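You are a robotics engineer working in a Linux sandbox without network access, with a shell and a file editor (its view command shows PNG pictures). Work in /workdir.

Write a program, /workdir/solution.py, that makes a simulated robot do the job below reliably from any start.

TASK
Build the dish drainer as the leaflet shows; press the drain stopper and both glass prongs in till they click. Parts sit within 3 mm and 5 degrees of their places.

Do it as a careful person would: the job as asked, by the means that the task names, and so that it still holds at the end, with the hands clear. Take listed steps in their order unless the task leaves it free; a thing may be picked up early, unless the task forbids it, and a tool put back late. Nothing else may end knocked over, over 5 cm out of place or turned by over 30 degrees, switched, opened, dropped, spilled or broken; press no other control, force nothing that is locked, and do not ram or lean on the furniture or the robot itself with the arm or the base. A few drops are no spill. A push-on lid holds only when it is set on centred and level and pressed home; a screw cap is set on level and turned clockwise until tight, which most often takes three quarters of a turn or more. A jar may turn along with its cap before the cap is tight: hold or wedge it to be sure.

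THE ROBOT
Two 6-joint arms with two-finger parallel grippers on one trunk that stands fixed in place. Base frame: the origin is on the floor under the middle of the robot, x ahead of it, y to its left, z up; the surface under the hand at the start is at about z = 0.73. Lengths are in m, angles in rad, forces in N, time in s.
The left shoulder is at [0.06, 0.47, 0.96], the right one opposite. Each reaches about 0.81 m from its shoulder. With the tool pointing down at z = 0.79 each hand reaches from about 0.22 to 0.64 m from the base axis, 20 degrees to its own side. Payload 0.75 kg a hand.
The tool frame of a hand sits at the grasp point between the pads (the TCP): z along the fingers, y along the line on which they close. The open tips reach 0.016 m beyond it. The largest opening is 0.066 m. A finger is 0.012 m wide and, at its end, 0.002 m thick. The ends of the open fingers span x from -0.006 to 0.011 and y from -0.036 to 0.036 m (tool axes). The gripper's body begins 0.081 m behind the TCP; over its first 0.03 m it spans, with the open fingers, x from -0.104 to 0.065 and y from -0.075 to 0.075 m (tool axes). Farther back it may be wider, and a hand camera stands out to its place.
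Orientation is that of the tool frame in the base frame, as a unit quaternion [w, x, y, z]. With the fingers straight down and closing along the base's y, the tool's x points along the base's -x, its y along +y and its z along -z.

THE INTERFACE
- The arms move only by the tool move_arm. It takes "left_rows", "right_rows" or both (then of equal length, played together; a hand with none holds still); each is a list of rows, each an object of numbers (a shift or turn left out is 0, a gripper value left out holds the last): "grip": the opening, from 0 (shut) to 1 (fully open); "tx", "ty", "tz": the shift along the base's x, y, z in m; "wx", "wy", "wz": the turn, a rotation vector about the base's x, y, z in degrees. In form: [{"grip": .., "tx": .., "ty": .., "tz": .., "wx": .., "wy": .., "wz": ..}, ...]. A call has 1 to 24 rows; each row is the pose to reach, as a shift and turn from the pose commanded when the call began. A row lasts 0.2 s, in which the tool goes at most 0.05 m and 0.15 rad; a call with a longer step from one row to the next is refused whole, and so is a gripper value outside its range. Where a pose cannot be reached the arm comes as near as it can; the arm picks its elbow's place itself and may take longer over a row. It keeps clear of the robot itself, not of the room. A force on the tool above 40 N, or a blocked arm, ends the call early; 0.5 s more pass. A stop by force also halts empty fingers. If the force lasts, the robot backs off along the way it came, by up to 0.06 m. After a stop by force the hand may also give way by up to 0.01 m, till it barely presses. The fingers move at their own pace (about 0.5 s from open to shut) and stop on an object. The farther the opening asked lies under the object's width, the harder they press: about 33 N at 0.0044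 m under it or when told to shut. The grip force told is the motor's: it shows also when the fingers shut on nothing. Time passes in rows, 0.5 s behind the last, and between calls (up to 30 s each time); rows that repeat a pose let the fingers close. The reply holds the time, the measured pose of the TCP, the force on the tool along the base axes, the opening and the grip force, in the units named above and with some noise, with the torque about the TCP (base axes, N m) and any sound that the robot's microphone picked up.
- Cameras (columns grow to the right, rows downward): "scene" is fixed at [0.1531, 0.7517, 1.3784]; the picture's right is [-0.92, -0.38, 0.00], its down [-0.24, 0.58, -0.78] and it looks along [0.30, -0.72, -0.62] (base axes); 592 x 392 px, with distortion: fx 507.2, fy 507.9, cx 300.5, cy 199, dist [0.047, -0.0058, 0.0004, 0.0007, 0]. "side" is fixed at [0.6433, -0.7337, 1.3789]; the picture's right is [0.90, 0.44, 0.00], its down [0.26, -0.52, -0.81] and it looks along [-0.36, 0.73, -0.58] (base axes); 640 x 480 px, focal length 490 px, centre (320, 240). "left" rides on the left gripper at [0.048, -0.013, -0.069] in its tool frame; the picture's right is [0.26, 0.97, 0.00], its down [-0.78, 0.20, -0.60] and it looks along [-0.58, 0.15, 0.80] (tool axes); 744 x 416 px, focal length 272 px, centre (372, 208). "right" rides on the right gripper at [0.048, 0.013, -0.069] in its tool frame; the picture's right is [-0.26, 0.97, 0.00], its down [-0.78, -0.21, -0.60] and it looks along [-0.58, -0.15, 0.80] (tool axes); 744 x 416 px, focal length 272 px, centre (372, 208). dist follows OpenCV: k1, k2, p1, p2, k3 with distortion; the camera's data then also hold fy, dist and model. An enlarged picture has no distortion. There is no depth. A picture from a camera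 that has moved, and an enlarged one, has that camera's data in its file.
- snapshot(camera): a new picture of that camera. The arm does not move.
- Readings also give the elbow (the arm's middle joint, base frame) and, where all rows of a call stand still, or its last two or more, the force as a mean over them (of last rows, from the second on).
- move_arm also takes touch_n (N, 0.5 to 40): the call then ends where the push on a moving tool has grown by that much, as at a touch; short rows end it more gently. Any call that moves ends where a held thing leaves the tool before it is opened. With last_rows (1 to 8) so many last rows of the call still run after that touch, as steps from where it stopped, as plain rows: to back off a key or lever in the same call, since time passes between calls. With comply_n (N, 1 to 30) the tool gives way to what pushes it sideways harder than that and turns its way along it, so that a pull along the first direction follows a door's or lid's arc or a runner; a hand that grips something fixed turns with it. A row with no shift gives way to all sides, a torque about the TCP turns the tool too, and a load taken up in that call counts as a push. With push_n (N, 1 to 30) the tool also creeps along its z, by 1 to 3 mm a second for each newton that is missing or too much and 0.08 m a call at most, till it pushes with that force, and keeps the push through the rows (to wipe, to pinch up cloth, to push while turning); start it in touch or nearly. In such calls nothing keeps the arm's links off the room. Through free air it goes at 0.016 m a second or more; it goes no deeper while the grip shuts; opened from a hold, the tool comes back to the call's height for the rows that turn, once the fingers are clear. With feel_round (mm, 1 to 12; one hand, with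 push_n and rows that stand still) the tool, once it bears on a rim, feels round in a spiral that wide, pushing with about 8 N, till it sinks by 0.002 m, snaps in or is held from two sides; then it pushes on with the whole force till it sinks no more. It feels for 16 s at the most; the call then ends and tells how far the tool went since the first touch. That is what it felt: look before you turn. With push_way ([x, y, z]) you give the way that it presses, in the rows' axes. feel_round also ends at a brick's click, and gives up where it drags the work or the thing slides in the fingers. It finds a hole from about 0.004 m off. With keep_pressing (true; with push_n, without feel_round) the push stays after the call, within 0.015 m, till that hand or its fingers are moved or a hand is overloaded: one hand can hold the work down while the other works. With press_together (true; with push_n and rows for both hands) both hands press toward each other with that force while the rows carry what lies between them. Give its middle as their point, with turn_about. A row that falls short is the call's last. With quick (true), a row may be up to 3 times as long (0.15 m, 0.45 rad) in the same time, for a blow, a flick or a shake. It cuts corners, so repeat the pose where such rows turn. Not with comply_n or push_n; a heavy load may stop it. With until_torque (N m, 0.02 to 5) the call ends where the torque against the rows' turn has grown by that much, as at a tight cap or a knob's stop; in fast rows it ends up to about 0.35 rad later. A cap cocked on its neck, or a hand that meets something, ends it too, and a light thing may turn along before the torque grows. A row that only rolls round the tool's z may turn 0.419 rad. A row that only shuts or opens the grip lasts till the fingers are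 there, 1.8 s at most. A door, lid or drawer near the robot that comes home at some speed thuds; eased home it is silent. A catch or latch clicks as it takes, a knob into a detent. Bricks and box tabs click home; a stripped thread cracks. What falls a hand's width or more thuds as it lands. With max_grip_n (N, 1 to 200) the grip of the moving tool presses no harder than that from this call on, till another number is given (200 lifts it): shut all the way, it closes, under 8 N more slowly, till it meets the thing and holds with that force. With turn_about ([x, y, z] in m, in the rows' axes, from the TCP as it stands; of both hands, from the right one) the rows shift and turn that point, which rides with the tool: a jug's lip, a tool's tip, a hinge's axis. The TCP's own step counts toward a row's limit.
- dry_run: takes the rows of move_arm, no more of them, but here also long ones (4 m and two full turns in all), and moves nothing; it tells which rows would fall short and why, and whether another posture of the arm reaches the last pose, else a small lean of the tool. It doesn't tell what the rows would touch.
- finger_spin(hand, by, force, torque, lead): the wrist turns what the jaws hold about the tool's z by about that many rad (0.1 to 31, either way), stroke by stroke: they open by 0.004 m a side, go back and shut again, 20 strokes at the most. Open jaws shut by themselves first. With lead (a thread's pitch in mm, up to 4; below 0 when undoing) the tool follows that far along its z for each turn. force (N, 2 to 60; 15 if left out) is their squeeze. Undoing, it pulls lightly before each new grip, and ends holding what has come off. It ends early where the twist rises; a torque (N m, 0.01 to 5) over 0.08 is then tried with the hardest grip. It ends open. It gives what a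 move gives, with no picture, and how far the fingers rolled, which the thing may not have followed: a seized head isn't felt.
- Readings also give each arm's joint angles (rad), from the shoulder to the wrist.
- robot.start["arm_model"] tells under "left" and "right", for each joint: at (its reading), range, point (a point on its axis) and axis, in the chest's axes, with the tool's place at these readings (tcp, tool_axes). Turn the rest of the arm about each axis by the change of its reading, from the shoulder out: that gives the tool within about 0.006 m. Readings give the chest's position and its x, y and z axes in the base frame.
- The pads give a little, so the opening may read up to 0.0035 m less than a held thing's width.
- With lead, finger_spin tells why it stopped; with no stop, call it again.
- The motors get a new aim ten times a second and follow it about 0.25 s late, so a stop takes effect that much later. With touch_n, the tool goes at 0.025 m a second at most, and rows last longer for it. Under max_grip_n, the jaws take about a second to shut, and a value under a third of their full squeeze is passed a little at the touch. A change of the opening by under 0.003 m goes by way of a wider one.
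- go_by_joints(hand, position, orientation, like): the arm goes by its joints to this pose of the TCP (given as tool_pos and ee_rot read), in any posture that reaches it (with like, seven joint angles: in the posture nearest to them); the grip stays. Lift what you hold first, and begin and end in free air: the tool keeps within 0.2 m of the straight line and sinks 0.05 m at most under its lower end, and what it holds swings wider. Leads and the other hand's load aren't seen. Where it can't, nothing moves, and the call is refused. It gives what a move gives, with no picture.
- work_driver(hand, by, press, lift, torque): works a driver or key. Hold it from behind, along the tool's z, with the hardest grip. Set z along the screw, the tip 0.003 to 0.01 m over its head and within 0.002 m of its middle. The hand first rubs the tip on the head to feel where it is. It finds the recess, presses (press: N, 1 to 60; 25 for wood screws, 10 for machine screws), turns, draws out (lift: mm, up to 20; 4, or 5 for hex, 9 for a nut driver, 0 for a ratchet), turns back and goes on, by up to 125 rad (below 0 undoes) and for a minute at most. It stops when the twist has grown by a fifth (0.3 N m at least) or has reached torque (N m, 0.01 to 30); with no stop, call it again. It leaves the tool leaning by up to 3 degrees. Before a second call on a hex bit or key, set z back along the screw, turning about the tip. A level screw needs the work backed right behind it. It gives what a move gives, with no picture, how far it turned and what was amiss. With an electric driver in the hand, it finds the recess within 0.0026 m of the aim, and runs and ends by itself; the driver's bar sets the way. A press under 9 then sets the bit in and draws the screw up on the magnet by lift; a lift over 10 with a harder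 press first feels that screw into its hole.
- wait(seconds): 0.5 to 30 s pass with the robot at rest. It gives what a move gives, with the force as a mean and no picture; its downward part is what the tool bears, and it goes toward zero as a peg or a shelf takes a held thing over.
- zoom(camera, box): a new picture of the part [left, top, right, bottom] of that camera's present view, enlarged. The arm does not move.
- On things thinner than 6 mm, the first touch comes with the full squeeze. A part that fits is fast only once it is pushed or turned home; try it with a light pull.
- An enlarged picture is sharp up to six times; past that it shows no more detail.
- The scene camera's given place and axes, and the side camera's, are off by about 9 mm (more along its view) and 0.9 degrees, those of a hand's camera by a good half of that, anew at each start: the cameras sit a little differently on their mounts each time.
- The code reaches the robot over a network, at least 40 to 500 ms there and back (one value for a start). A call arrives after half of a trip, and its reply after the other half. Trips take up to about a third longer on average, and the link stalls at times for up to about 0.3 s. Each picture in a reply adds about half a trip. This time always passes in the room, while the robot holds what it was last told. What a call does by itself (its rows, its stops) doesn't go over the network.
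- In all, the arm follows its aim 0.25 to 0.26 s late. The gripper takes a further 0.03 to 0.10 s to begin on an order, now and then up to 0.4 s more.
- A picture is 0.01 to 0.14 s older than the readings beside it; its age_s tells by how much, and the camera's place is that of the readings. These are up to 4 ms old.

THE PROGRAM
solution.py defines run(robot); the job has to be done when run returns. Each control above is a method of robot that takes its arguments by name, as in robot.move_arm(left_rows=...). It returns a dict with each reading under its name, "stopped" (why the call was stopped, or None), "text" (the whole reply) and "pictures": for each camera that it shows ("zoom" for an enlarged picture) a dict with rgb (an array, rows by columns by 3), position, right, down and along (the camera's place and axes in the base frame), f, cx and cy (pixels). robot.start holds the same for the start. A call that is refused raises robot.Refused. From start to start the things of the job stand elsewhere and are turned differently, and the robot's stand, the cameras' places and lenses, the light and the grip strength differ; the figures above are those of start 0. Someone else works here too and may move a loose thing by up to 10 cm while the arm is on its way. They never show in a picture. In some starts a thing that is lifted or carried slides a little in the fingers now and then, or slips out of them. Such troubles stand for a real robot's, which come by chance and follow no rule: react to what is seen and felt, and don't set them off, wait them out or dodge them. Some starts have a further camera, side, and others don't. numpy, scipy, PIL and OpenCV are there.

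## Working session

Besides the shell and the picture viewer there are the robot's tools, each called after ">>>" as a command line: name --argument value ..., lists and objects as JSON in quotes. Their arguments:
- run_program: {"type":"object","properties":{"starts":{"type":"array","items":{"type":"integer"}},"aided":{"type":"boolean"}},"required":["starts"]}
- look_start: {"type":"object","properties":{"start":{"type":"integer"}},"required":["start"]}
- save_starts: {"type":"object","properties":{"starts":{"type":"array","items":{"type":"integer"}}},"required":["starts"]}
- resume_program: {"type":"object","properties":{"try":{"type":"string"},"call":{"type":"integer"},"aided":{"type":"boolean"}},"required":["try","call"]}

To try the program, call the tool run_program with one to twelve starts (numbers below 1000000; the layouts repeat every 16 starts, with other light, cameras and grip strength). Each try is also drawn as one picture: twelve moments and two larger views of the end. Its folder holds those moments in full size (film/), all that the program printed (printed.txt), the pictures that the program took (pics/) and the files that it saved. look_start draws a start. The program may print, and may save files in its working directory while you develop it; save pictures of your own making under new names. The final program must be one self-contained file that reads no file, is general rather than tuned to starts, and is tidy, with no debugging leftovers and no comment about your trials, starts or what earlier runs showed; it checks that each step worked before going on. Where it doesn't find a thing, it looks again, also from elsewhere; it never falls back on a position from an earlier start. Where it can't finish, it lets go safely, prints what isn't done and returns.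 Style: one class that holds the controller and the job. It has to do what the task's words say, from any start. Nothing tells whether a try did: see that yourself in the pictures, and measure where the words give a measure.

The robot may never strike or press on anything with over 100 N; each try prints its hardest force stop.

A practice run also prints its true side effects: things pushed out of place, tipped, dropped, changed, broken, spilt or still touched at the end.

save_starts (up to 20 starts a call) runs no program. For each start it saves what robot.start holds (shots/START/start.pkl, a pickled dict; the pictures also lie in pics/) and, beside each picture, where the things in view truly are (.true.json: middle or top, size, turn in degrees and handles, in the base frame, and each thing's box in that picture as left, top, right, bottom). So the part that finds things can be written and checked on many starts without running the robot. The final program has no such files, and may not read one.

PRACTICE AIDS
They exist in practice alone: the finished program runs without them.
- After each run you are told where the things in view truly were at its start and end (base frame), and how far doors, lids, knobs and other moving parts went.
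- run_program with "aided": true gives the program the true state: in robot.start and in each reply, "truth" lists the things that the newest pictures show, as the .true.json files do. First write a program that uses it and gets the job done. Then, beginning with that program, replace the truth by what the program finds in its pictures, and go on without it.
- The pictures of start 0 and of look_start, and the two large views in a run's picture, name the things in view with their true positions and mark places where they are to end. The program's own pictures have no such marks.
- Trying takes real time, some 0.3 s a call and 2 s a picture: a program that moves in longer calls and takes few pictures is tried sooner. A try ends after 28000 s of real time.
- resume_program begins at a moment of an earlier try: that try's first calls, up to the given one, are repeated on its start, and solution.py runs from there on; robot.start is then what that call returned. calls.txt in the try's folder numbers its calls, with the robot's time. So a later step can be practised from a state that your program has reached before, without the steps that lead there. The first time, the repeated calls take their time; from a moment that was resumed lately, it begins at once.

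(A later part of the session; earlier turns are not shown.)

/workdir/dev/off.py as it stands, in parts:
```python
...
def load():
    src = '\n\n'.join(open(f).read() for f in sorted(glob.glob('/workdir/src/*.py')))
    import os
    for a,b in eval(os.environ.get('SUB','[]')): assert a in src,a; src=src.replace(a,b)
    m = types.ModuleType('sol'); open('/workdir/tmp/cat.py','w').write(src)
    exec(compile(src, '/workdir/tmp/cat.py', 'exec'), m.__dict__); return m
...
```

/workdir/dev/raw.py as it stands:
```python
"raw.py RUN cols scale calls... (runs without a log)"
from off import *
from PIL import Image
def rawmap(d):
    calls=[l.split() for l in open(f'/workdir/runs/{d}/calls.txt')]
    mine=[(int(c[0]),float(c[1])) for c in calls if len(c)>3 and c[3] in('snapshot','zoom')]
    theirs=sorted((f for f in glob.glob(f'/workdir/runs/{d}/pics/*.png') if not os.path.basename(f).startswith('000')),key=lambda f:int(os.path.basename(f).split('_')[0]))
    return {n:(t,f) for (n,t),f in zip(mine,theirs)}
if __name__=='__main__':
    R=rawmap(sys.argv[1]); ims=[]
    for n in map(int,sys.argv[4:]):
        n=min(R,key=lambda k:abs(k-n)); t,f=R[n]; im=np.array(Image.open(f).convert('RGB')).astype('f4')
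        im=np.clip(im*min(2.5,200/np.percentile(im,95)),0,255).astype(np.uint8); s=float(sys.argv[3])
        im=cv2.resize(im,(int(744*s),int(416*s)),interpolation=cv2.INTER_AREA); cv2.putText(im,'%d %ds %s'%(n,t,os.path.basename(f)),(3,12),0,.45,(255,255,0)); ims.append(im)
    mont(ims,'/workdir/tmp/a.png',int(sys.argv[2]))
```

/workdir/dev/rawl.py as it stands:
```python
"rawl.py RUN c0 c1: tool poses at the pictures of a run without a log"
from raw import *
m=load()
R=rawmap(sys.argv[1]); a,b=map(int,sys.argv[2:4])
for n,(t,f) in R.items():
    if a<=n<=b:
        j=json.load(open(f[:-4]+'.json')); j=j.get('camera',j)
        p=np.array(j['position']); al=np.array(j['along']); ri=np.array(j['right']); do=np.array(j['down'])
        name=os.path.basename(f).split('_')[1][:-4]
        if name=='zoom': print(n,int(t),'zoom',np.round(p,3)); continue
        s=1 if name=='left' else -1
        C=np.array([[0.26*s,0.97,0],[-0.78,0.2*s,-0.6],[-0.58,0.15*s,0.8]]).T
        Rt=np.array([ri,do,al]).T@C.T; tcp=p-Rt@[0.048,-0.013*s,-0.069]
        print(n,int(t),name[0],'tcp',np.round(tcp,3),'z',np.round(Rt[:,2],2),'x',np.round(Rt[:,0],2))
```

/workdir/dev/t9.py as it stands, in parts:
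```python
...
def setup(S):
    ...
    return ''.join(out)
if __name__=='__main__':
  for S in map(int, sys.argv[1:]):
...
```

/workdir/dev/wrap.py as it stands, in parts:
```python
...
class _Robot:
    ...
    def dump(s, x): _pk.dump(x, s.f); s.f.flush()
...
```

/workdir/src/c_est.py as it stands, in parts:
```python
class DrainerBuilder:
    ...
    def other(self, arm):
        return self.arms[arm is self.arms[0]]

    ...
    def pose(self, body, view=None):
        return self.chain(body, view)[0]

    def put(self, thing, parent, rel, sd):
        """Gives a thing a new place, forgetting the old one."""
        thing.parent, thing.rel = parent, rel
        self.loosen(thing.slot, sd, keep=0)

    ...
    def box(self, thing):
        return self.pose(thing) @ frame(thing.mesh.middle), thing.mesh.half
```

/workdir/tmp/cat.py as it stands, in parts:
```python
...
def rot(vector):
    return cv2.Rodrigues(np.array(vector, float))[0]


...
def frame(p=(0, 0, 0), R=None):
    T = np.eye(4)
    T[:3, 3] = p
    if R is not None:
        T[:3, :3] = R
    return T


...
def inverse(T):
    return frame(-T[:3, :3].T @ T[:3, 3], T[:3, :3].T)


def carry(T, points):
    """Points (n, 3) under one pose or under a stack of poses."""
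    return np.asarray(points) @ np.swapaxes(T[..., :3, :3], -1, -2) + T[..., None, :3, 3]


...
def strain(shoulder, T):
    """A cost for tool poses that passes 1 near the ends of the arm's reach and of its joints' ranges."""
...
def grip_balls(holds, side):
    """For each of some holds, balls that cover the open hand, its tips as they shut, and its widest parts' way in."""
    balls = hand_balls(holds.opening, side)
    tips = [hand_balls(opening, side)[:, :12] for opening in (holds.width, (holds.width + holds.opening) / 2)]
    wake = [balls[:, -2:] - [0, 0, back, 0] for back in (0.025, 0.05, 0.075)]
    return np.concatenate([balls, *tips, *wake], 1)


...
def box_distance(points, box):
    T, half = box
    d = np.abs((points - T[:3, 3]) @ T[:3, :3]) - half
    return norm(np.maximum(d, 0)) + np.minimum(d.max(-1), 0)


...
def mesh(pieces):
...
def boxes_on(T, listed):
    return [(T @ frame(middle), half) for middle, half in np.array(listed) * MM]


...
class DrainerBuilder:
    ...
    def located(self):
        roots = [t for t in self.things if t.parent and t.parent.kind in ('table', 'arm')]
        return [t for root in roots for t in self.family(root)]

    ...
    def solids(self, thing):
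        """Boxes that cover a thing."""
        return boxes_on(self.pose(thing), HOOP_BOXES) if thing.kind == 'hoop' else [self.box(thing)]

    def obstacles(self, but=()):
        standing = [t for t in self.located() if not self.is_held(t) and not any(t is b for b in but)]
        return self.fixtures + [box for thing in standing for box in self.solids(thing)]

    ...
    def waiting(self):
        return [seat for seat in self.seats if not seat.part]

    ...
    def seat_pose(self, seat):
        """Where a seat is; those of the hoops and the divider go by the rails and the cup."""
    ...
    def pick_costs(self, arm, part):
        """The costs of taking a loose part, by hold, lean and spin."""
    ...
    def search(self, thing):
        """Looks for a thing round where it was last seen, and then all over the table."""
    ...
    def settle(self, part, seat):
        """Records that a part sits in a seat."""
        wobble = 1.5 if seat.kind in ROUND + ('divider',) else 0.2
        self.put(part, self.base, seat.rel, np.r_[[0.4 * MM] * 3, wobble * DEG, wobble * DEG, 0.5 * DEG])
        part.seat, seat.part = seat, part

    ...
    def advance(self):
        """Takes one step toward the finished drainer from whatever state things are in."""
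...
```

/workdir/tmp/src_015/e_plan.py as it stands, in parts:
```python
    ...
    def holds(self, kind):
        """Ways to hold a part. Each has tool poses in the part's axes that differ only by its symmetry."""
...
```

View /workdir/tmp/a.png

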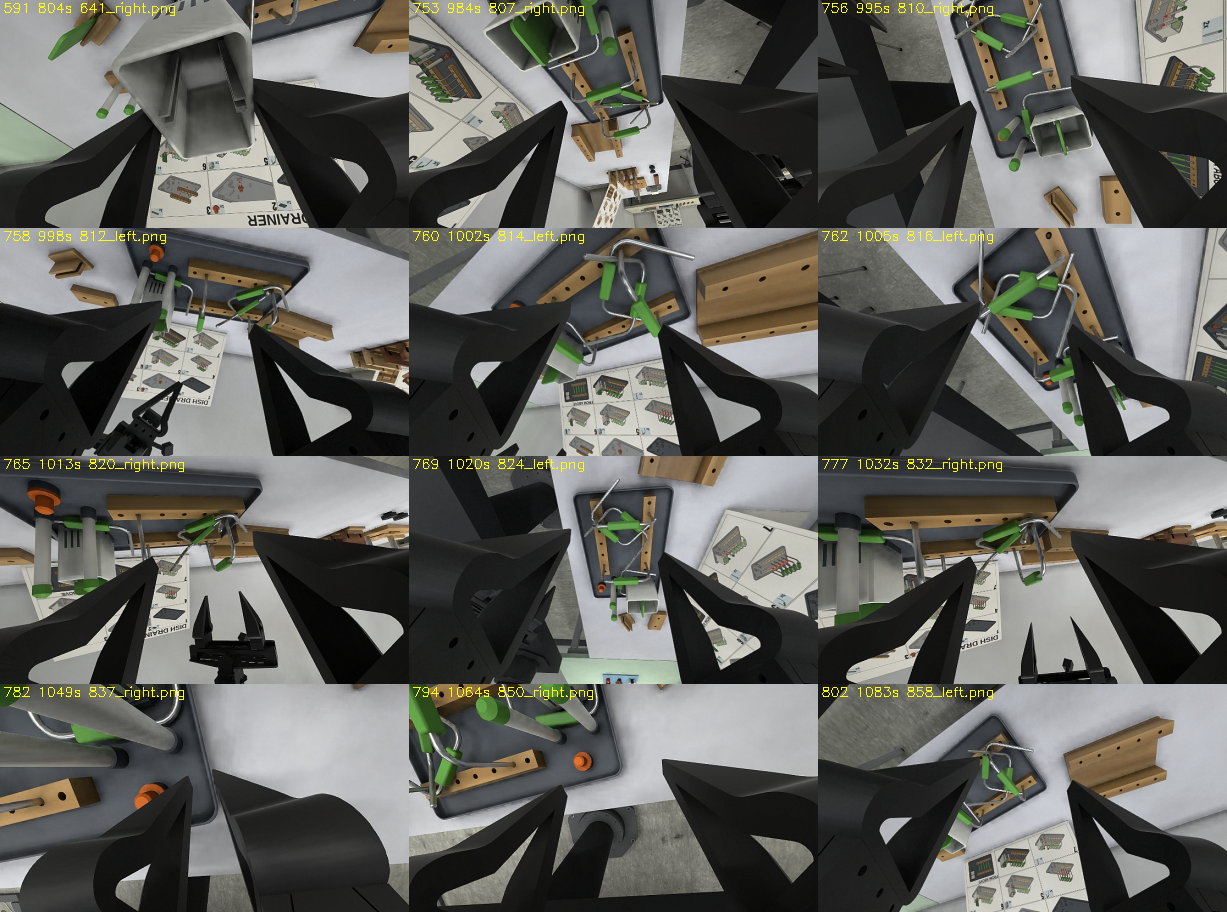

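```bash
cd /workdir/dev; python3 rawl.py 034_start301 540 700 | grep " l \|zoom"; python3 raw.py 034_start301 3 0.5 547 576 590 613 628 663 691 692 729
```

```text
547 754 l tcp [0.259 0.061 0.877] z [ 0.62 -0.3  -0.72] x [-0.62  0.39 -0.7 ]
553 760 zoom [0.18  0.09  0.891]
556 762 zoom [0.179 0.09  0.891]
575 783 zoom [0.178 0.09  0.889]
590 804 l tcp [ 0.337 -0.094  0.833] z [ 0.66 -0.16 -0.73] x [-0.7   0.21 -0.69]
597 811 zoom [ 0.255 -0.085  0.849]
602 815 zoom [ 0.255 -0.085  0.848]
613 825 zoom [ 0.256 -0.085  0.848]
628 845 l tcp [ 0.392 -0.042  0.969] z [ 0.31 -0.35 -0.88] x [-0.64  0.61 -0.48]
633 850 zoom [0.331 0.003 1.008]
639 854 zoom [0.331 0.004 1.008]
645 858 zoom [0.331 0.004 1.01 ]
663 877 l tcp [ 0.377 -0.098  0.902] z [ 0.67 -0.16 -0.73] x [-0.7  0.2 -0.7]
665 878 zoom [ 0.294 -0.09   0.918]
667 879 zoom [ 0.294 -0.09   0.918]
669 879 zoom [ 0.294 -0.09   0.918]
675 885 zoom [ 0.293 -0.091  0.919]
691 913 l tcp [ 0.318 -0.001  0.912] z [ 0.22 -0.41 -0.89] x [-0.45  0.77 -0.46]
696 918 zoom [0.27  0.056 0.952]
700 921 zoom [0.27  0.056 0.952]
```

View /workdir/tmp/a.png

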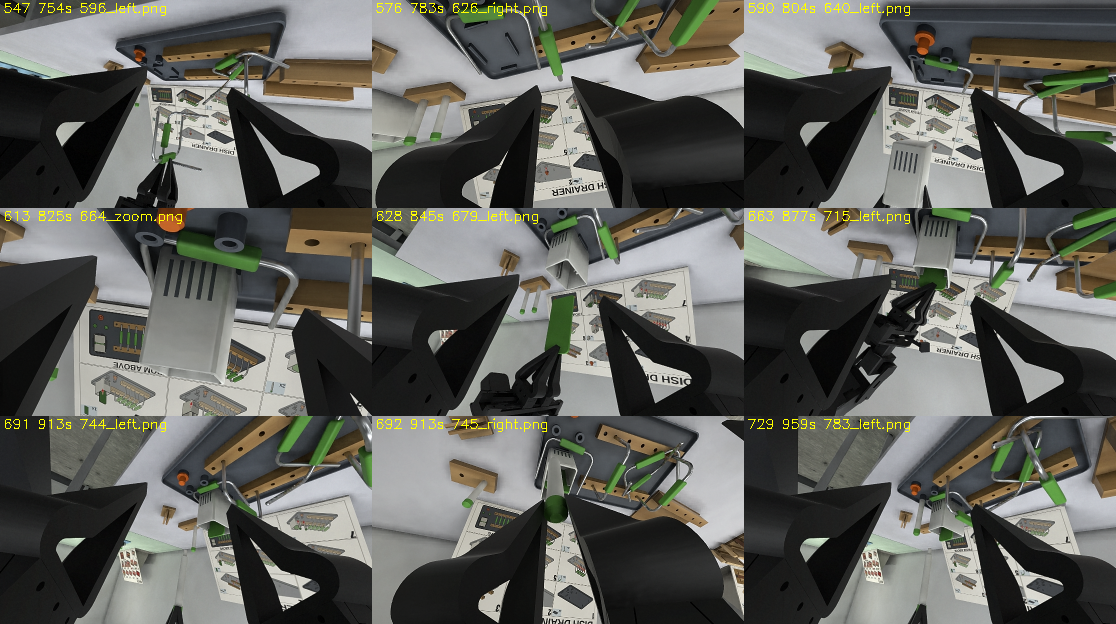

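```bash
cd /workdir/dev; python3 rawl.py 034_start301 510 545 | grep -v zoom; python3 raw.py 034_start301 3 0.55 320 326 484 511 513 515 523 529 544
```

```text
511 695 l tcp [0.41  0.003 0.887] z [ 0.5   0.06 -0.87] x [-0.86 -0.11 -0.51]
513 700 l tcp [ 0.399 -0.011  0.843] z [ 0.48 -0.01 -0.87] x [-0.88 -0.09 -0.49]
515 701 l tcp [ 0.428 -0.013  0.793] z [ 0.48 -0.01 -0.88] x [-0.88 -0.02 -0.49]
523 710 l tcp [ 0.443 -0.015  0.818] z [ 0.48  0.   -0.88] x [-0.88 -0.02 -0.49]
529 727 l tcp [0.341 0.02  1.035] z [-0.62 -0.68 -0.39] x [-0.65  0.73 -0.25]
530 727 r tcp [ 0.306 -0.057  1.087] z [ 0.32  0.48 -0.82] x [ 0.48 -0.83 -0.3 ]
532 729 r tcp [ 0.32  -0.027  1.05 ] z [ 0.29  0.49 -0.82] x [ 0.48 -0.82 -0.33]
544 744 r tcp [ 0.331 -0.093  1.031] z [ 0.28  0.49 -0.82] x [ 0.49 -0.81 -0.32]
```

View /workdir/tmp/a.png

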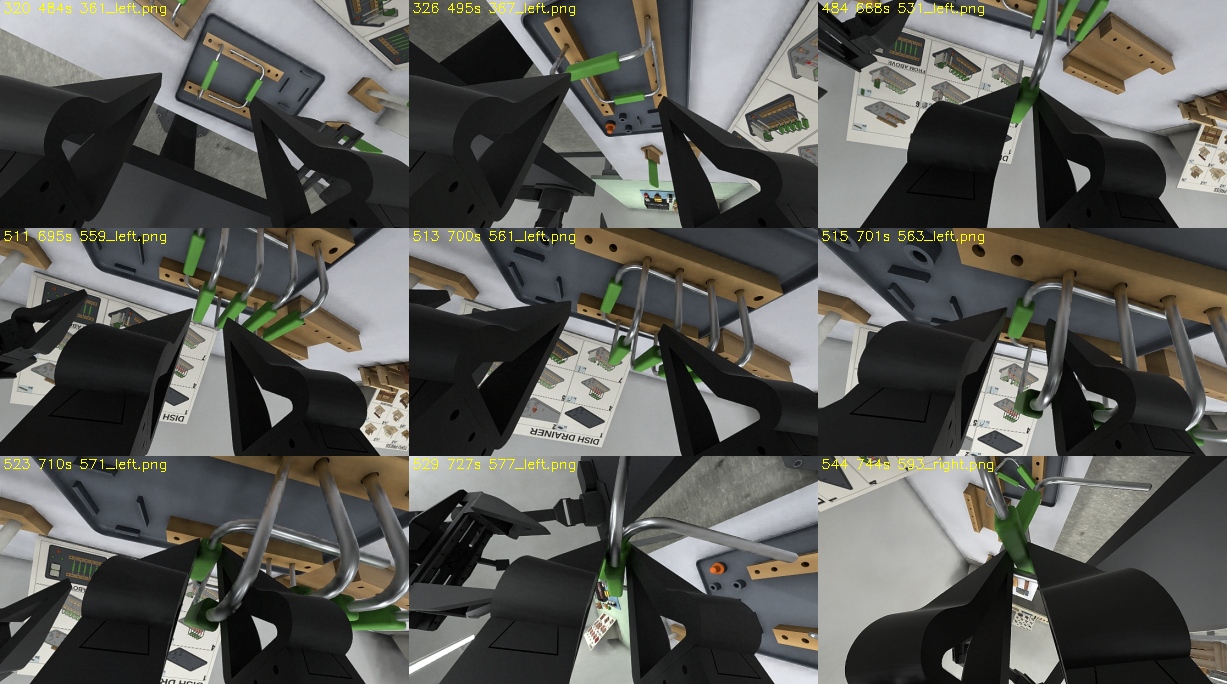

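```bash
cd /workdir/dev; python3 rawl.py 034_start301 139 150; python3 raw.py 034_start301 3 0.5 129 137 140 142 149 156; sed -n '/^HOLDS/,/^def hold_table\|^def holds_of/p' ../src/a_geo.py | head -90
```

```text
140 220 r tcp [ 0.382 -0.051  0.826] z [ 0.44 -0.31 -0.84] x [-0.06 -0.95  0.31]
142 221 r tcp [ 0.404 -0.067  0.775] z [ 0.48 -0.29 -0.83] x [-0.05 -0.96  0.3 ]
149 230 r tcp [ 0.423 -0.069  0.801] z [ 0.47 -0.3  -0.83] x [-0.06 -0.96  0.3 ]
HOLDS = {'stopper': [(20.5, 0, 14, 36, 0, 15), (22, 0, 14, 36, 0, 40)],
         'rail': [(14, 60, 24, 38, 0, 35)],
         'hoop': [(98.5, 19, 12, 24, 90, 70)],
         'cup': [(78, 24, 56, 66, 90, 45)],
         'divider': [(99, 12, 4, 24, 0, 50), (96, 0, 49, 64, 90, 20)],
         'prong': [(104.5, 0, 16, 34, 0, 45)]}
# The same for taking a part from its side, with the hand's turn from upright (tilt, lean) and how far
# the pads stay short of the part's middle. These serve to pick a part up or pass it on, not to fit it.
SIDE_HOLDS = {'stopper': [(20, 0, 14, 30, 0, 45, 90, 0, 2), (7, 0, 25, 40, 0, 45, 110, 0, 2)],
              'rail': [(11, 60, 22, 38, 0, 30, 0, 90, 3)],
              'hoop': [(95, 19, 14, 30, 90, 45, 0, 90, 3)],
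              'divider': [(45, 0, 49, 64, 90, 30, 90, 0, 6)],
              'prong': [(60, 0, 14, 30, 0, 45, 90, 0, 3)]}

# Poses of a part's middle at which it may change hands.
MEETINGS = np.array([frame((0.36, 0, 0.99), Rotation.from_euler('ZYX', angles, degrees=True).as_matrix())
                     for angles in product(range(0, 360, 15), range(-90, 91, 30), range(-90, 91, 45))])

# Rounds of places to look over the table from: x, y to the hand's own side, heading, tilt.
LOOKOUTS = [[(0.32, 0.2, 10, -20), (0.38, 0.26, 10, -10), (0.44, 0.2, 10, 0)],
            [(0.52, 0.3, -20, 0), (0.5, 0.42, 30, -5), (0.33, 0.38, -20, -20)]]


def hold_rows(model, rank, height, farthest, width, opening, heading, most, side_tilt=0, side_lean=0, short=0):
    """For each hold of one sort: tool pose in the part's axes, width, opening, cost, and if it serves for fitting."""
    upright = not (side_tilt or side_lean)
    shifts = np.unique(np.linspace(-farthest, farthest, 5 if upright else 3))
    for shift, tilt, side in product(shifts, range(-most, most + 1, 5 if upright else 15), [1] if upright else [-1, 1]):
        pads = np.array([0, 0, height]) + shift * attitude(heading, 0)[:, 0]
        tool = frame(pads * MM, attitude(heading, tilt + side * side_tilt, side * side_lean))
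        # A part that is held off its middle swings this far if the grip gives.
        swing = np.arctan2(abs(shift), abs(height - model.middle[2] / MM))
        cost = 0.25 * (tilt / min(most, 55)) ** 2 + 0.4 * swing + 0.22 * rank + (not upright)
        yield tool @ frame(-PAD - [0, 0, short * MM]), width * MM, opening * MM, cost, upright


def all_holds(kind, model):
    """A part's holds, the spins that leave it the same, and the leans with which a hold may be taken."""
    rows = [row for sorts in (HOLDS[kind], SIDE_HOLDS.get(kind, [])) for rank, sort in enumerate(sorts)
            for row in hold_rows(model, rank, *sort)]
    tools, width, opening, cost, upright = map(np.array, zip(*rows))
    angles = np.array([0, -12, 12, -21, 21, -30, 30] if kind == 'rail' else [0])
    pads = frame((0, 0, HOLDS[kind][0][0] * MM))
    return Record(tools=tools, width=width, opening=opening, cost=cost, upright=upright,
                  spins=np.array([flat(yaw=a * DEG) for a in range(0, 360, 30 if kind in ROUND else 180)]),
                  leans=np.array([pads @ frame((0, 0, 0.14 * MM * abs(a)), rot((a * DEG, 0, 0))) @ inverse(pads)
                                  for a in angles]),
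                  lean_cost=np.abs(angles) / 18, passes=None)


def new_seat(kind, parent, rel, depth):
    return Record(kind=kind, parent=parent, rel=rel, depth=depth, lift=0.1 if kind == 'hoop' else depth + 0.03,
                  part=None, slides=0, fills=0)


def seats_on(parent, listed):
    return [new_seat(kind, parent, frame(np.array(place) * MM), depth * MM) for kind, place, depth in listed]
```

View /workdir/tmp/a.png

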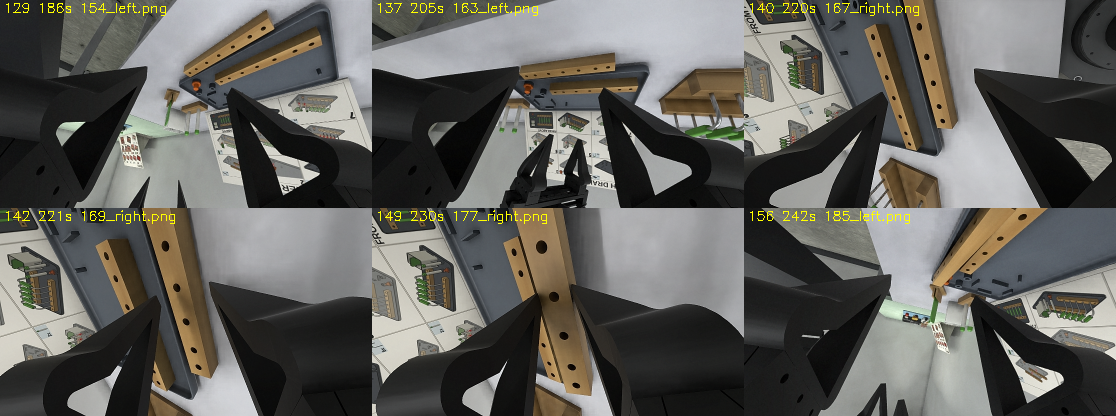

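```bash
cd /workdir; grep -n "EASY\|PATIENCE" src/c_est.py; python3 - <<'E'
import glob,re,collections
D=collections.defaultdict(list)
for f in glob.glob('runs/0[23]*/log.txt'):
    cur=None
    for l in open(f):
        m=re.search(r'(PICK|PASS) (\w+) [LR](\d+)',l)
        if m: cur=(m[1],m[2],int(m[3])>72 or (m[2]!='hoop' and int(m[3])>50))
        elif 'SLIDE' in l or 'STRAIGHT' in l: cur=None
        m=re.search(r'grip 0.0000 ([\d.]+)',l)
        if m and cur: D[cur].append(round(1e3*float(m[1]))); cur=None
for k in sorted(D): print(k,sorted(collections.Counter(D[k]).items()))
E
cat > dev/t71.py <<'E'
"t71.py layouts: costs of fetching parts that fell on their way"
from t9 import *
rng=np.random.default_rng(0)
LYING=dict(hoop=[(0,90,0),(0,-90,0)],divider=[(90,0,0),(-90,0,0)],prong=[(90,0,0)],stopper=[(110,0,0)],rail=[(0,0,0),(90,0,0)])
def cases(S,N=4):
    b=setup(S); out=[]
    def take(g):
        b.put(g.part,g.arm,m.inverse(b.holds[g.part.kind].tools[g.hold]),np.zeros(6)); g.arm.held=g.part; b.other(g.arm).held=None
    def pick(g,seat):
        p=g.part; A,B=b.box(p)[0][:3,3],b.seat_pose(seat)[:3,3]; n=0
        for _ in range(200):
            if p.kind not in LYING or n>=(N//2 if p.kind=='hoop' else N): break
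            c=A+(B-A)*rng.random()+rng.normal(size=3)*.035
            R=m.rot((0,0,rng.random()*6.28))@m.rot(np.radians(LYING[p.kind][rng.integers(len(LYING[p.kind]))]))
            T=m.frame(c,R)@m.frame(-p.mesh.middle); V=m.carry(T,p.mesh.V); E=p.mesh.edges; V=np.vstack([V[E[:,0]]*s+V[E[:,1]]*(1-s) for s in (0,.25,.5,.75)])
            F=V.copy(); F[:,2]=.74; on=m.box_distance(F,b.box(b.base))<0
            if on.any() and not on.all() and p.kind not in('hoop','rail'): continue
            dz=m.TABLE+(0 if not on.any() else .031 if p.kind=='hoop' else .022 if p.kind=='rail' else .009)-V[:,2].min(); V[:,2]+=dz; T[2,3]+=dz
            if any(m.box_distance(V,x).min()<-.001 for x in b.obstacles(but=(p,b.base))[1:]): continue
            n+=1; out.append((S,b.things.index(p) if 0 else [t is p for t in b.things].index(True),[s is seat for s in b.seats].index(True),T,[(b.pose(t),[t.seat is s for s in b.seats].index(True) if t.seat else None) for t in b.things]))
        take(g)
    def slide(sl): b.base.rel=m.frame(sl.stops[-1])@b.base.rel
    def install(plan): plan.arm.held=None; b.settle(plan.part,plan.seat)
    b.slide_base,b.install,b.pick,b.change_hands=slide,install,pick,lambda g,M:take(g); b.snapshot=b.measure_held=lambda *a:None
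    while b.waiting(): b.advance()
    return out
def restore(case):
    S,i,j,T,st=case; b=setup(S)
    for k,(t,(P,s)) in enumerate(zip(b.things,st)):
        if t is b.base: b.put(t,b.table,m.inverse(b.pose(b.table))@P,np.zeros(6))
    for t,(P,s) in zip(b.things,st):
        if s is not None: b.settle(t,b.seats[s])
    p=b.things[i]; b.put(p,b.table,m.inverse(b.pose(b.table))@T,np.zeros(6)); p.handled=True
    return b,p,b.seats[j]
if __name__=='__main__':
    for S in map(int,sys.argv[1:]): pickle.dump(cases(S),open(f'../tmp/falls{S}.pkl','wb'))
E
cd dev; (python3 t71.py 0 1 2 3 4 5 6 7 & python3 t71.py 8 9 10 11 12 13 14 15; wait); ls ../tmp/falls*
```

```text
8:    # A seat that costs more than EASY calls for a slide of the base; beyond HOPELESS, a hold is of no use.
9:    EASY = 1.3
12:    PATIENCE = 24
('PASS', 'divider', False) [(3, 7)]
('PASS', 'hoop', False) [(11, 39)]
('PASS', 'rail', False) [(23, 1)]
('PASS', 'stopper', False) [(12, 1), (13, 3), (19, 1), (23, 1)]
('PASS', 'stopper', True) [(24, 1)]
('PICK', 'cup', False) [(55, 90)]
('PICK', 'divider', False) [(3, 86), (16, 5)]
('PICK', 'divider', True) [(47, 2)]
('PICK', 'hoop', False) [(11, 438)]
('PICK', 'hoop', True) [(14, 1)]
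('PICK', 'prong', False) [(0, 1), (14, 75), (15, 89)]
('PICK', 'rail', False) [(23, 188), (26, 2), (27, 4)]
('PICK', 'stopper', False) [(12, 42), (13, 70), (23, 2)]
('PICK', 'stopper', True) [(23, 3), (24, 2)]
../tmp/falls0.pkl
../tmp/falls1.pkl
../tmp/falls10.pkl
../tmp/falls11.pkl
../tmp/falls12.pkl
../tmp/falls13.pkl
../tmp/falls14.pkl
../tmp/falls15.pkl
../tmp/falls2.pkl
../tmp/falls3.pkl
../tmp/falls4.pkl
../tmp/falls5.pkl
../tmp/falls6.pkl
../tmp/falls7.pkl
../tmp/falls8.pkl
../tmp/falls9.pkl
```

```bash
cd /workdir/dev; sed -n 8,18p ../src/c_est.py; cat > t72.py <<'E'
"t72.py layouts: pick and delivery costs of the fallen parts of t71"
from t71 import *
import collections
D=collections.defaultdict(list)
for S in map(int,sys.argv[1:]):
    for n,case in enumerate(pickle.load(open(f'../tmp/falls{S}.pkl','rb'))):
        b,p,seat=restore(case)
        P=np.array([b.pick_costs(a,p).min((1,2)) for a in b.arms])
        print(p.kind,S,n,'%.2f'%P.min(),flush=True)
E
cat > t72.sh <<'E'
cd /workdir/dev; (python3 t72.py 0 1 2 3 4 5 6 7 > ../tmp/f_a.txt & python3 t72.py 8 9 10 11 12 13 14 15 > ../tmp/f_b.txt; wait)
cat ../tmp/f_a.txt ../tmp/f_b.txt | awk '{n[$1]++; if($4>3)a[$1]++; if($4>5)b[$1]++; if($4>8)c[$1]++; if($4>24)d[$1]++} END{for(k in n) print k,n[k],">3:",a[k]+0,">5:",b[k]+0,">8:",c[k]+0,">24:",d[k]+0}'
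E
time sh t72.sh
```

```text
    # A seat that costs more than EASY calls for a slide of the base; beyond HOPELESS, a hold is of no use.
    EASY = 1.3
    HOPELESS = 9
    # So many steps may pass without another part going in; a seat is granted so many slides and fillings.
    PATIENCE = 24
    SLIDES = 2
    FILLS = 3
    REVIEWS = 9
    RIM_OPENING = 0.016

    def __init__(self, robot):
divider 64 >3: 64 >5: 18 >8: 13 >24: 4
rail 128 >3: 0 >5: 0 >8: 0 >24: 0
stopper 64 >3: 18 >5: 13 >8: 8 >24: 0
prong 128 >3: 35 >5: 27 >8: 17 >24: 0
hoop 160 >3: 38 >5: 23 >8: 16 >24: 1
real	1m33.643s
user	3m1.380s
sys	0m2.648s
```

```bash
cd /workdir/dev; cat > t72.py <<'E'
"t72.py layouts: pick and delivery costs of the fallen parts of t71"
from t71 import *
for S in map(int,sys.argv[1:]):
    for n,case in enumerate(pickle.load(open(f'../tmp/falls{S}.pkl','rb'))):
        b,p,seat=restore(case); H=b.holds[p.kind]
        if p.kind=='rail': continue
        P=np.array([b.pick_costs(a,p) for a in b.arms]); k,h,l,s=np.unravel_index(P.argmin(),P.shape); a=b.arms[k]
        T=b.pose(p)@H.leans[l]@H.spins[s]@H.tools[h]; B=m.grip_balls(H,a.side)[h]; c=m.carry(T,B[:,:3])
        obs=[(t.kind,x) for t in b.located() if t is not p and t is not b.base for x in b.solids(t)]+[('rim',x) for x in m.boxes_on(b.pose(b.base),m.RIM_BOXES)]+list(zip(('trunk','leaflet'),b.fixtures[1:]))
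        r=[((d:=m.box_distance(c,x)-B[:,3]).min(),kind,B[d.argmin(),2]) for kind,x in obs]; r=min(r)
        print(p.kind,S,n,'%.2f'%P.min(),'strain %.1f'%m.strain(a.shoulder,T),'room %.0f %s z%.0f'%(1e3*r[0],r[1].replace(' ','_'),1e3*r[2]),'table %.1f'%(1e3*((c[:,2]-B[:,3]).min()-m.TABLE)),'onbase' if b.box(p)[0][2,3]>m.TABLE+dict(hoop=.02,divider=.006,prong=.012,stopper=.019)[p.kind] else '',flush=True)
E
SUB="[(\"'divider': [(45, 0, 49, 64, 90, 30, 90, 0, 6)]\",\"'divider': [(h, 0, 49, 64, 90, 45, 90, 0, 6) for h in (45,15,75)]\"),(\"'prong': [(60, 0, 14, 30, 0, 45, 90, 0, 3)]\",\"'prong': [(h, 0, 14, 26, 0, 45, 90, 0, 3) for h in (60,25,85)]\")]" sh t72.sh; cat ../tmp/f_a.txt ../tmp/f_b.txt | awk '$4>6' | sort | cut -c1-80 | paste - - | column -t -s$'\t'
```

```text
divider 64 >3: 64 >5: 11 >8: 6 >24: 1
stopper 64 >3: 18 >5: 13 >8: 8 >24: 0
prong 128 >3: 20 >5: 13 >8: 9 >24: 0
hoop 160 >3: 38 >5: 23 >8: 16 >24: 1bash: column: command not found
```

```bash
cd /workdir/dev; cat ../tmp/f_a.txt ../tmp/f_b.txt | awk '$4>6.5' | sort | sed 's/strain /s/; s/room //; s/table /t/' | paste - - 
```

```text
divider 0 25 10.55 s0.1 -3 rim z5 t-0.1 	divider 13 24 7.00 s0.3 -1 rim z-8 t-0.1 
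divider 14 23 8.44 s1.1 -5 hoop z-114 t1.0 	divider 14 24 10.83 s0.8 -3 rim z-8 t-0.1 
divider 14 25 6.61 s0.0 -1 hoop z-98 t-0.6 	divider 4 22 36.77 s0.2 -11 cup z-25 t7.9 onbase
divider 4 25 6.84 s0.0 -2 divider_rack z-25 t0.2 	divider 9 23 13.47 s0.0 -4 divider_rack z5 t-3.3 
divider 9 24 11.83 s0.7 -5 divider_rack z-25 t-0.1 	hoop 0 17 6.84 s0.2 -2 hoop z-47 t32.0 onbase
hoop 1 20 9.88 s3.6 -0 hoop z-76 t32.0 onbase	hoop 10 20 6.98 s3.6 6 hoop z-76 t32.0 onbase
hoop 11 16 7.29 s0.1 -2 hoop z-47 t32.0 onbase	hoop 12 19 52.70 s0.0 -10 hoop_holder z14 t33.0 onbase
hoop 12 21 9.22 s0.7 -8 hoop z-114 t32.3 onbase	hoop 13 19 22.45 s18.0 10 rim z-114 t29.6 onbase
hoop 14 20 14.57 s0.5 -8 hoop z-47 t32.0 onbase	hoop 15 19 6.51 s0.1 -1 hoop z-47 t31.8 onbase
hoop 2 17 18.95 s0.2 -9 hoop z-47 t32.3 onbase	hoop 3 16 13.41 s0.0 -8 hoop z-98 t2.0 
hoop 3 17 21.53 s0.0 -10 hoop z-47 t33.0 onbase	hoop 3 18 10.05 s0.3 -2 hoop_holder z5 t32.0 onbase
hoop 4 18 9.05 s0.2 -8 hoop z-114 t32.3 onbase	hoop 5 19 8.71 s0.4 -1 hoop z5 t29.6 onbase
hoop 6 16 20.82 s0.1 -12 hoop z-47 t33.0 onbase	hoop 8 16 13.36 s0.0 -8 hoop z-47 t32.3 onbase
hoop 9 15 8.02 s1.0 -2 hoop z-47 t33.0 onbase	hoop 9 16 19.82 s0.1 -8 hoop z-8 t30.9 onbase
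hoop 9 20 17.30 s0.1 -8 hoop z-70 t30.9 onbase	prong 10 26 17.38 s2.4 27 prong_holder z5 t-3.3 
prong 10 29 12.41 s0.1 3 prong_holder z5 t-2.7 	prong 10 31 12.73 s0.4 -15 cup z-114 t-2.7 
prong 11 26 13.89 s10.5 3 prong z-90 t1.9 	prong 14 26 12.82 s0.3 -2 rim z14 t-2.7 
prong 2 33 7.72 s6.3 6 prong_holder z-8 t3.3 	prong 3 29 12.50 s0.2 1 prong_holder z-25 t-2.7 
prong 3 32 13.58 s0.8 10 prong_holder z-25 t-2.7 	prong 6 28 11.78 s0.1 -5 hoop z-70 t12.0 onbase
prong 9 32 8.21 s0.0 -4 cup z-76 t13.0 onbase	stopper 1 1 6.67 s0.0 -1 rim z5 t2.8 
stopper 11 3 7.64 s2.3 -1 prong z-101 t3.1 	stopper 12 3 10.77 s0.0 1 cup z-8 t-2.1 
stopper 13 1 19.24 s1.6 -3 divider_rack z-8 t-4.0 	stopper 3 0 7.11 s0.9 -1 rail z5 t3.1 
stopper 3 2 8.86 s0.1 -2 rim z-8 t2.0 	stopper 3 3 12.66 s0.1 -5 rail z-8 t2.0 
stopper 4 0 20.14 s0.0 -5 prong_holder z5 t-21.1 	stopper 4 2 10.53 s0.1 -4 cup z-98 t6.0 
stopper 6 0 8.24 s0.5 -1 rail z-8 t3.1 	stopper 6 1 11.06 s0.0 -3 rim z5 t3.1 
```

```bash
cd /workdir; sed -n '/def fit_all/,/def calibrate/p' src/c_est.py; sed -n '/def trial/,/def note_surroundings/p' src/c_est.py
```

```text
    def fit_all(self, views, things):
        """Fits things in views; returns the share of all their edge points that were found."""
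        for thing in things:
            # A hoop may tip in its holes at any time.
            if thing.kind == 'hoop' and thing is not self.root(thing):
                self.loosen(slice(thing.slot.start + 4, thing.slot.start + 5), [2 * DEG], keep=0)
        results = np.reshape([self.fit(view, thing) for thing in things for view in views], (-1, 2))
        return results.prod(1).sum() / max(results[:, 1].sum(), 25)

    def calibrate(self, view):
    def trial(self, thing, views, parent, rel, sd, score=0.0):
        """How well a guess at a thing's place suits the views, and what the filter would know with it."""
        before = self.x.copy(), self.P.copy()
        self.put(thing, parent, rel, sd)
        support = self.fit_all(self.clearest(views, thing), self.family(thing))
        outcome = Record(support=support, merit=support + score, parent=parent, rel=rel, x=self.x, P=self.P)
        thing.parent, (self.x, self.P) = None, before
        return outcome

    def standing_trials(self, thing, views, near):
        guesses = self.candidates(thing, views, near)
        if thing is self.base:
            guesses = [(score, rel @ flat(yaw=turn)) for score, rel in guesses for turn in (0, np.pi)]
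        # Until the base is found, the arms' errors leave the guesses much in doubt.
        shift = 5 * MM if self.base.parent else 0.015
        sd = self.slide_sd(np.eye(4), shift, min(shift / thing.mesh.half.max(), 8 * DEG))
        return [self.trial(thing, views, self.table, rel, sd, score) for score, rel in guesses]

    def clues(self, view, paint):
        """A view's edge layers and the layer of a paint, saying nothing where known things of that paint are."""
        layers = self.layers_of(view)
        clues = np.dstack([edge_layers(view), cv2.dilate(layers[..., LAYERS.index([paint])], np.ones((3, 3)))])
        blind = self.covered(view, [t for t in self.located() if paint in t.mesh.paint], 2) | (layers[..., -1] == 0)
        blind[[0, -1]] = blind[:, [0, -1]] = True
        clues[blind] = [0] * 8 + [0.3]
        return clues

    def climb(self, poses, score):
        """Improves the best of many poses by random steps; returns a few unlike ones with their scores."""
        poses = poses[np.argsort(-score(poses))]
        for count in np.geomspace(60, 6, 24).astype(int):
            shape = (count, 24, 6)
            steps = self.random.standard_t(2, shape) * (self.random.random(shape) < 0.35) * np.sqrt(count / 60)
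            steps[:, 0] = 0
            brood = np.array([[T @ frame(step[:3] * 4 * MM, rot(step[3:] * 14 * DEG)) for step in row]
                              for T, row in zip(poses, steps)])
            scores = score(brood.reshape(-1, 4, 4)).reshape(count, -1)
            poses, scores = brood[np.arange(count), scores.argmax(1)], scores.max(1)
            alike = cdist(*[(poses[:, :3, 2:] * [0.04, 1]).reshape(count, -1)] * 2) < 0.012
            order = np.argsort((alike & (scores > scores[:, None])).sum(1) * 3 / count - scores)
            poses, scores = poses[order], scores[order]
        return poses, scores

    def fallen_trials(self, part, views, near):
        """Trials of a part that may lie any way up, beginning with random poses on spots of its colour."""
        self.fit_all(views, self.located())
        paint = TELLTALE[part.kind]
        outline = outline_of(part.mesh, paint)
        sights = [(view, self.clues(view, paint), inverse(self.pose(view.camera, view))) for view in views]
        cells = GRID[self.open_cells(near)]
        spots = np.vstack([np.c_[cells, np.full(len(cells), TABLE + z)] for z in np.arange(0.003, 0.15, 0.006)])
        colour = sum(clues[(*pixel_of(view, carry(W, spots)), 8)] - 0.3 for view, clues, W in sights)
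        if colour.max(initial=0) < 0.5:
            return []

        def score(poses):
            sunk = np.maximum(TABLE - 4 * MM - carry(poses, outline.points[::4])[..., 2].min(1), 0)
            # A rail looks the same upside down.
            inverted = (part.kind == 'rail') & (poses[:, 2, 2] < -0.1)
            return sum(likeness(view, clues, outline, W @ poses) for view, clues, W in sights) - 30 * sunk - inverted

        spots = self.random.choice(spots[colour > 0.7 * colour.max()], 4000)
        turns = Rotation.from_quat(self.random.normal(size=(len(spots), 4))).as_matrix()
        poses, scores = self.climb(np.array([frame(*guess) for guess in zip(spots, turns)]), score)
        sd = [2 * MM] * 3 + [min(2 * MM / part.mesh.half.max(), 6 * DEG)] * 3
        return [self.trial(part, views, self.table, inverse(self.pose(self.table)) @ T @ frame(-outline.middle), sd,
                           0.5 * score / len(views)) for T, score in zip(poses, scores)]

    def seated_trials(self, part, views, near):
        """Trials of a part in its holder and in the free seats near a point."""
        seats = [part.home] if part.stocked else []
        if near is not None and self.base.parent:
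            seats += [seat for seat in self.waiting()
                      if seat.kind == part.kind and norm(self.seat_pose(seat)[:2, 3] - near[:2]) < 0.05]
        return [self.trial(part, views, seat.parent, seat.rel, k * np.r_[2 * MM, MM, MM, [2 * DEG] * 3], -0.02 * k)
                for seat in seats for k in (1, 3)]

    def find(self, thing, views, near=None):
        """Searches views for a thing, near a point or all over the table. One that was handled may have fallen over."""
        last_seen = thing.rel
        rounds = [self.seated_trials(thing, views, near)]
        if not thing.stocked:
            rounds.append(self.standing_trials(thing, views, near))
        if thing.handled and thing.kind in TELLTALE:
            rounds.append(self.fallen_trials(thing, views, near))
        best, thing.rel = None, last_seen
        for trials in rounds:
            better = [trial for trial in trials if trial.support > (best.support + 0.04 if best else 0.45)]
            best = max(better, key=lambda trial: trial.merit, default=best)
        if best:
            thing.parent, thing.rel, self.x, self.P = best.parent, best.rel, best.x, best.P
            thing.lost_at = None
        if self.base.parent and self.first_place is None:
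            self.note_surroundings()
        return bool(best)

    def note_surroundings(self):
```

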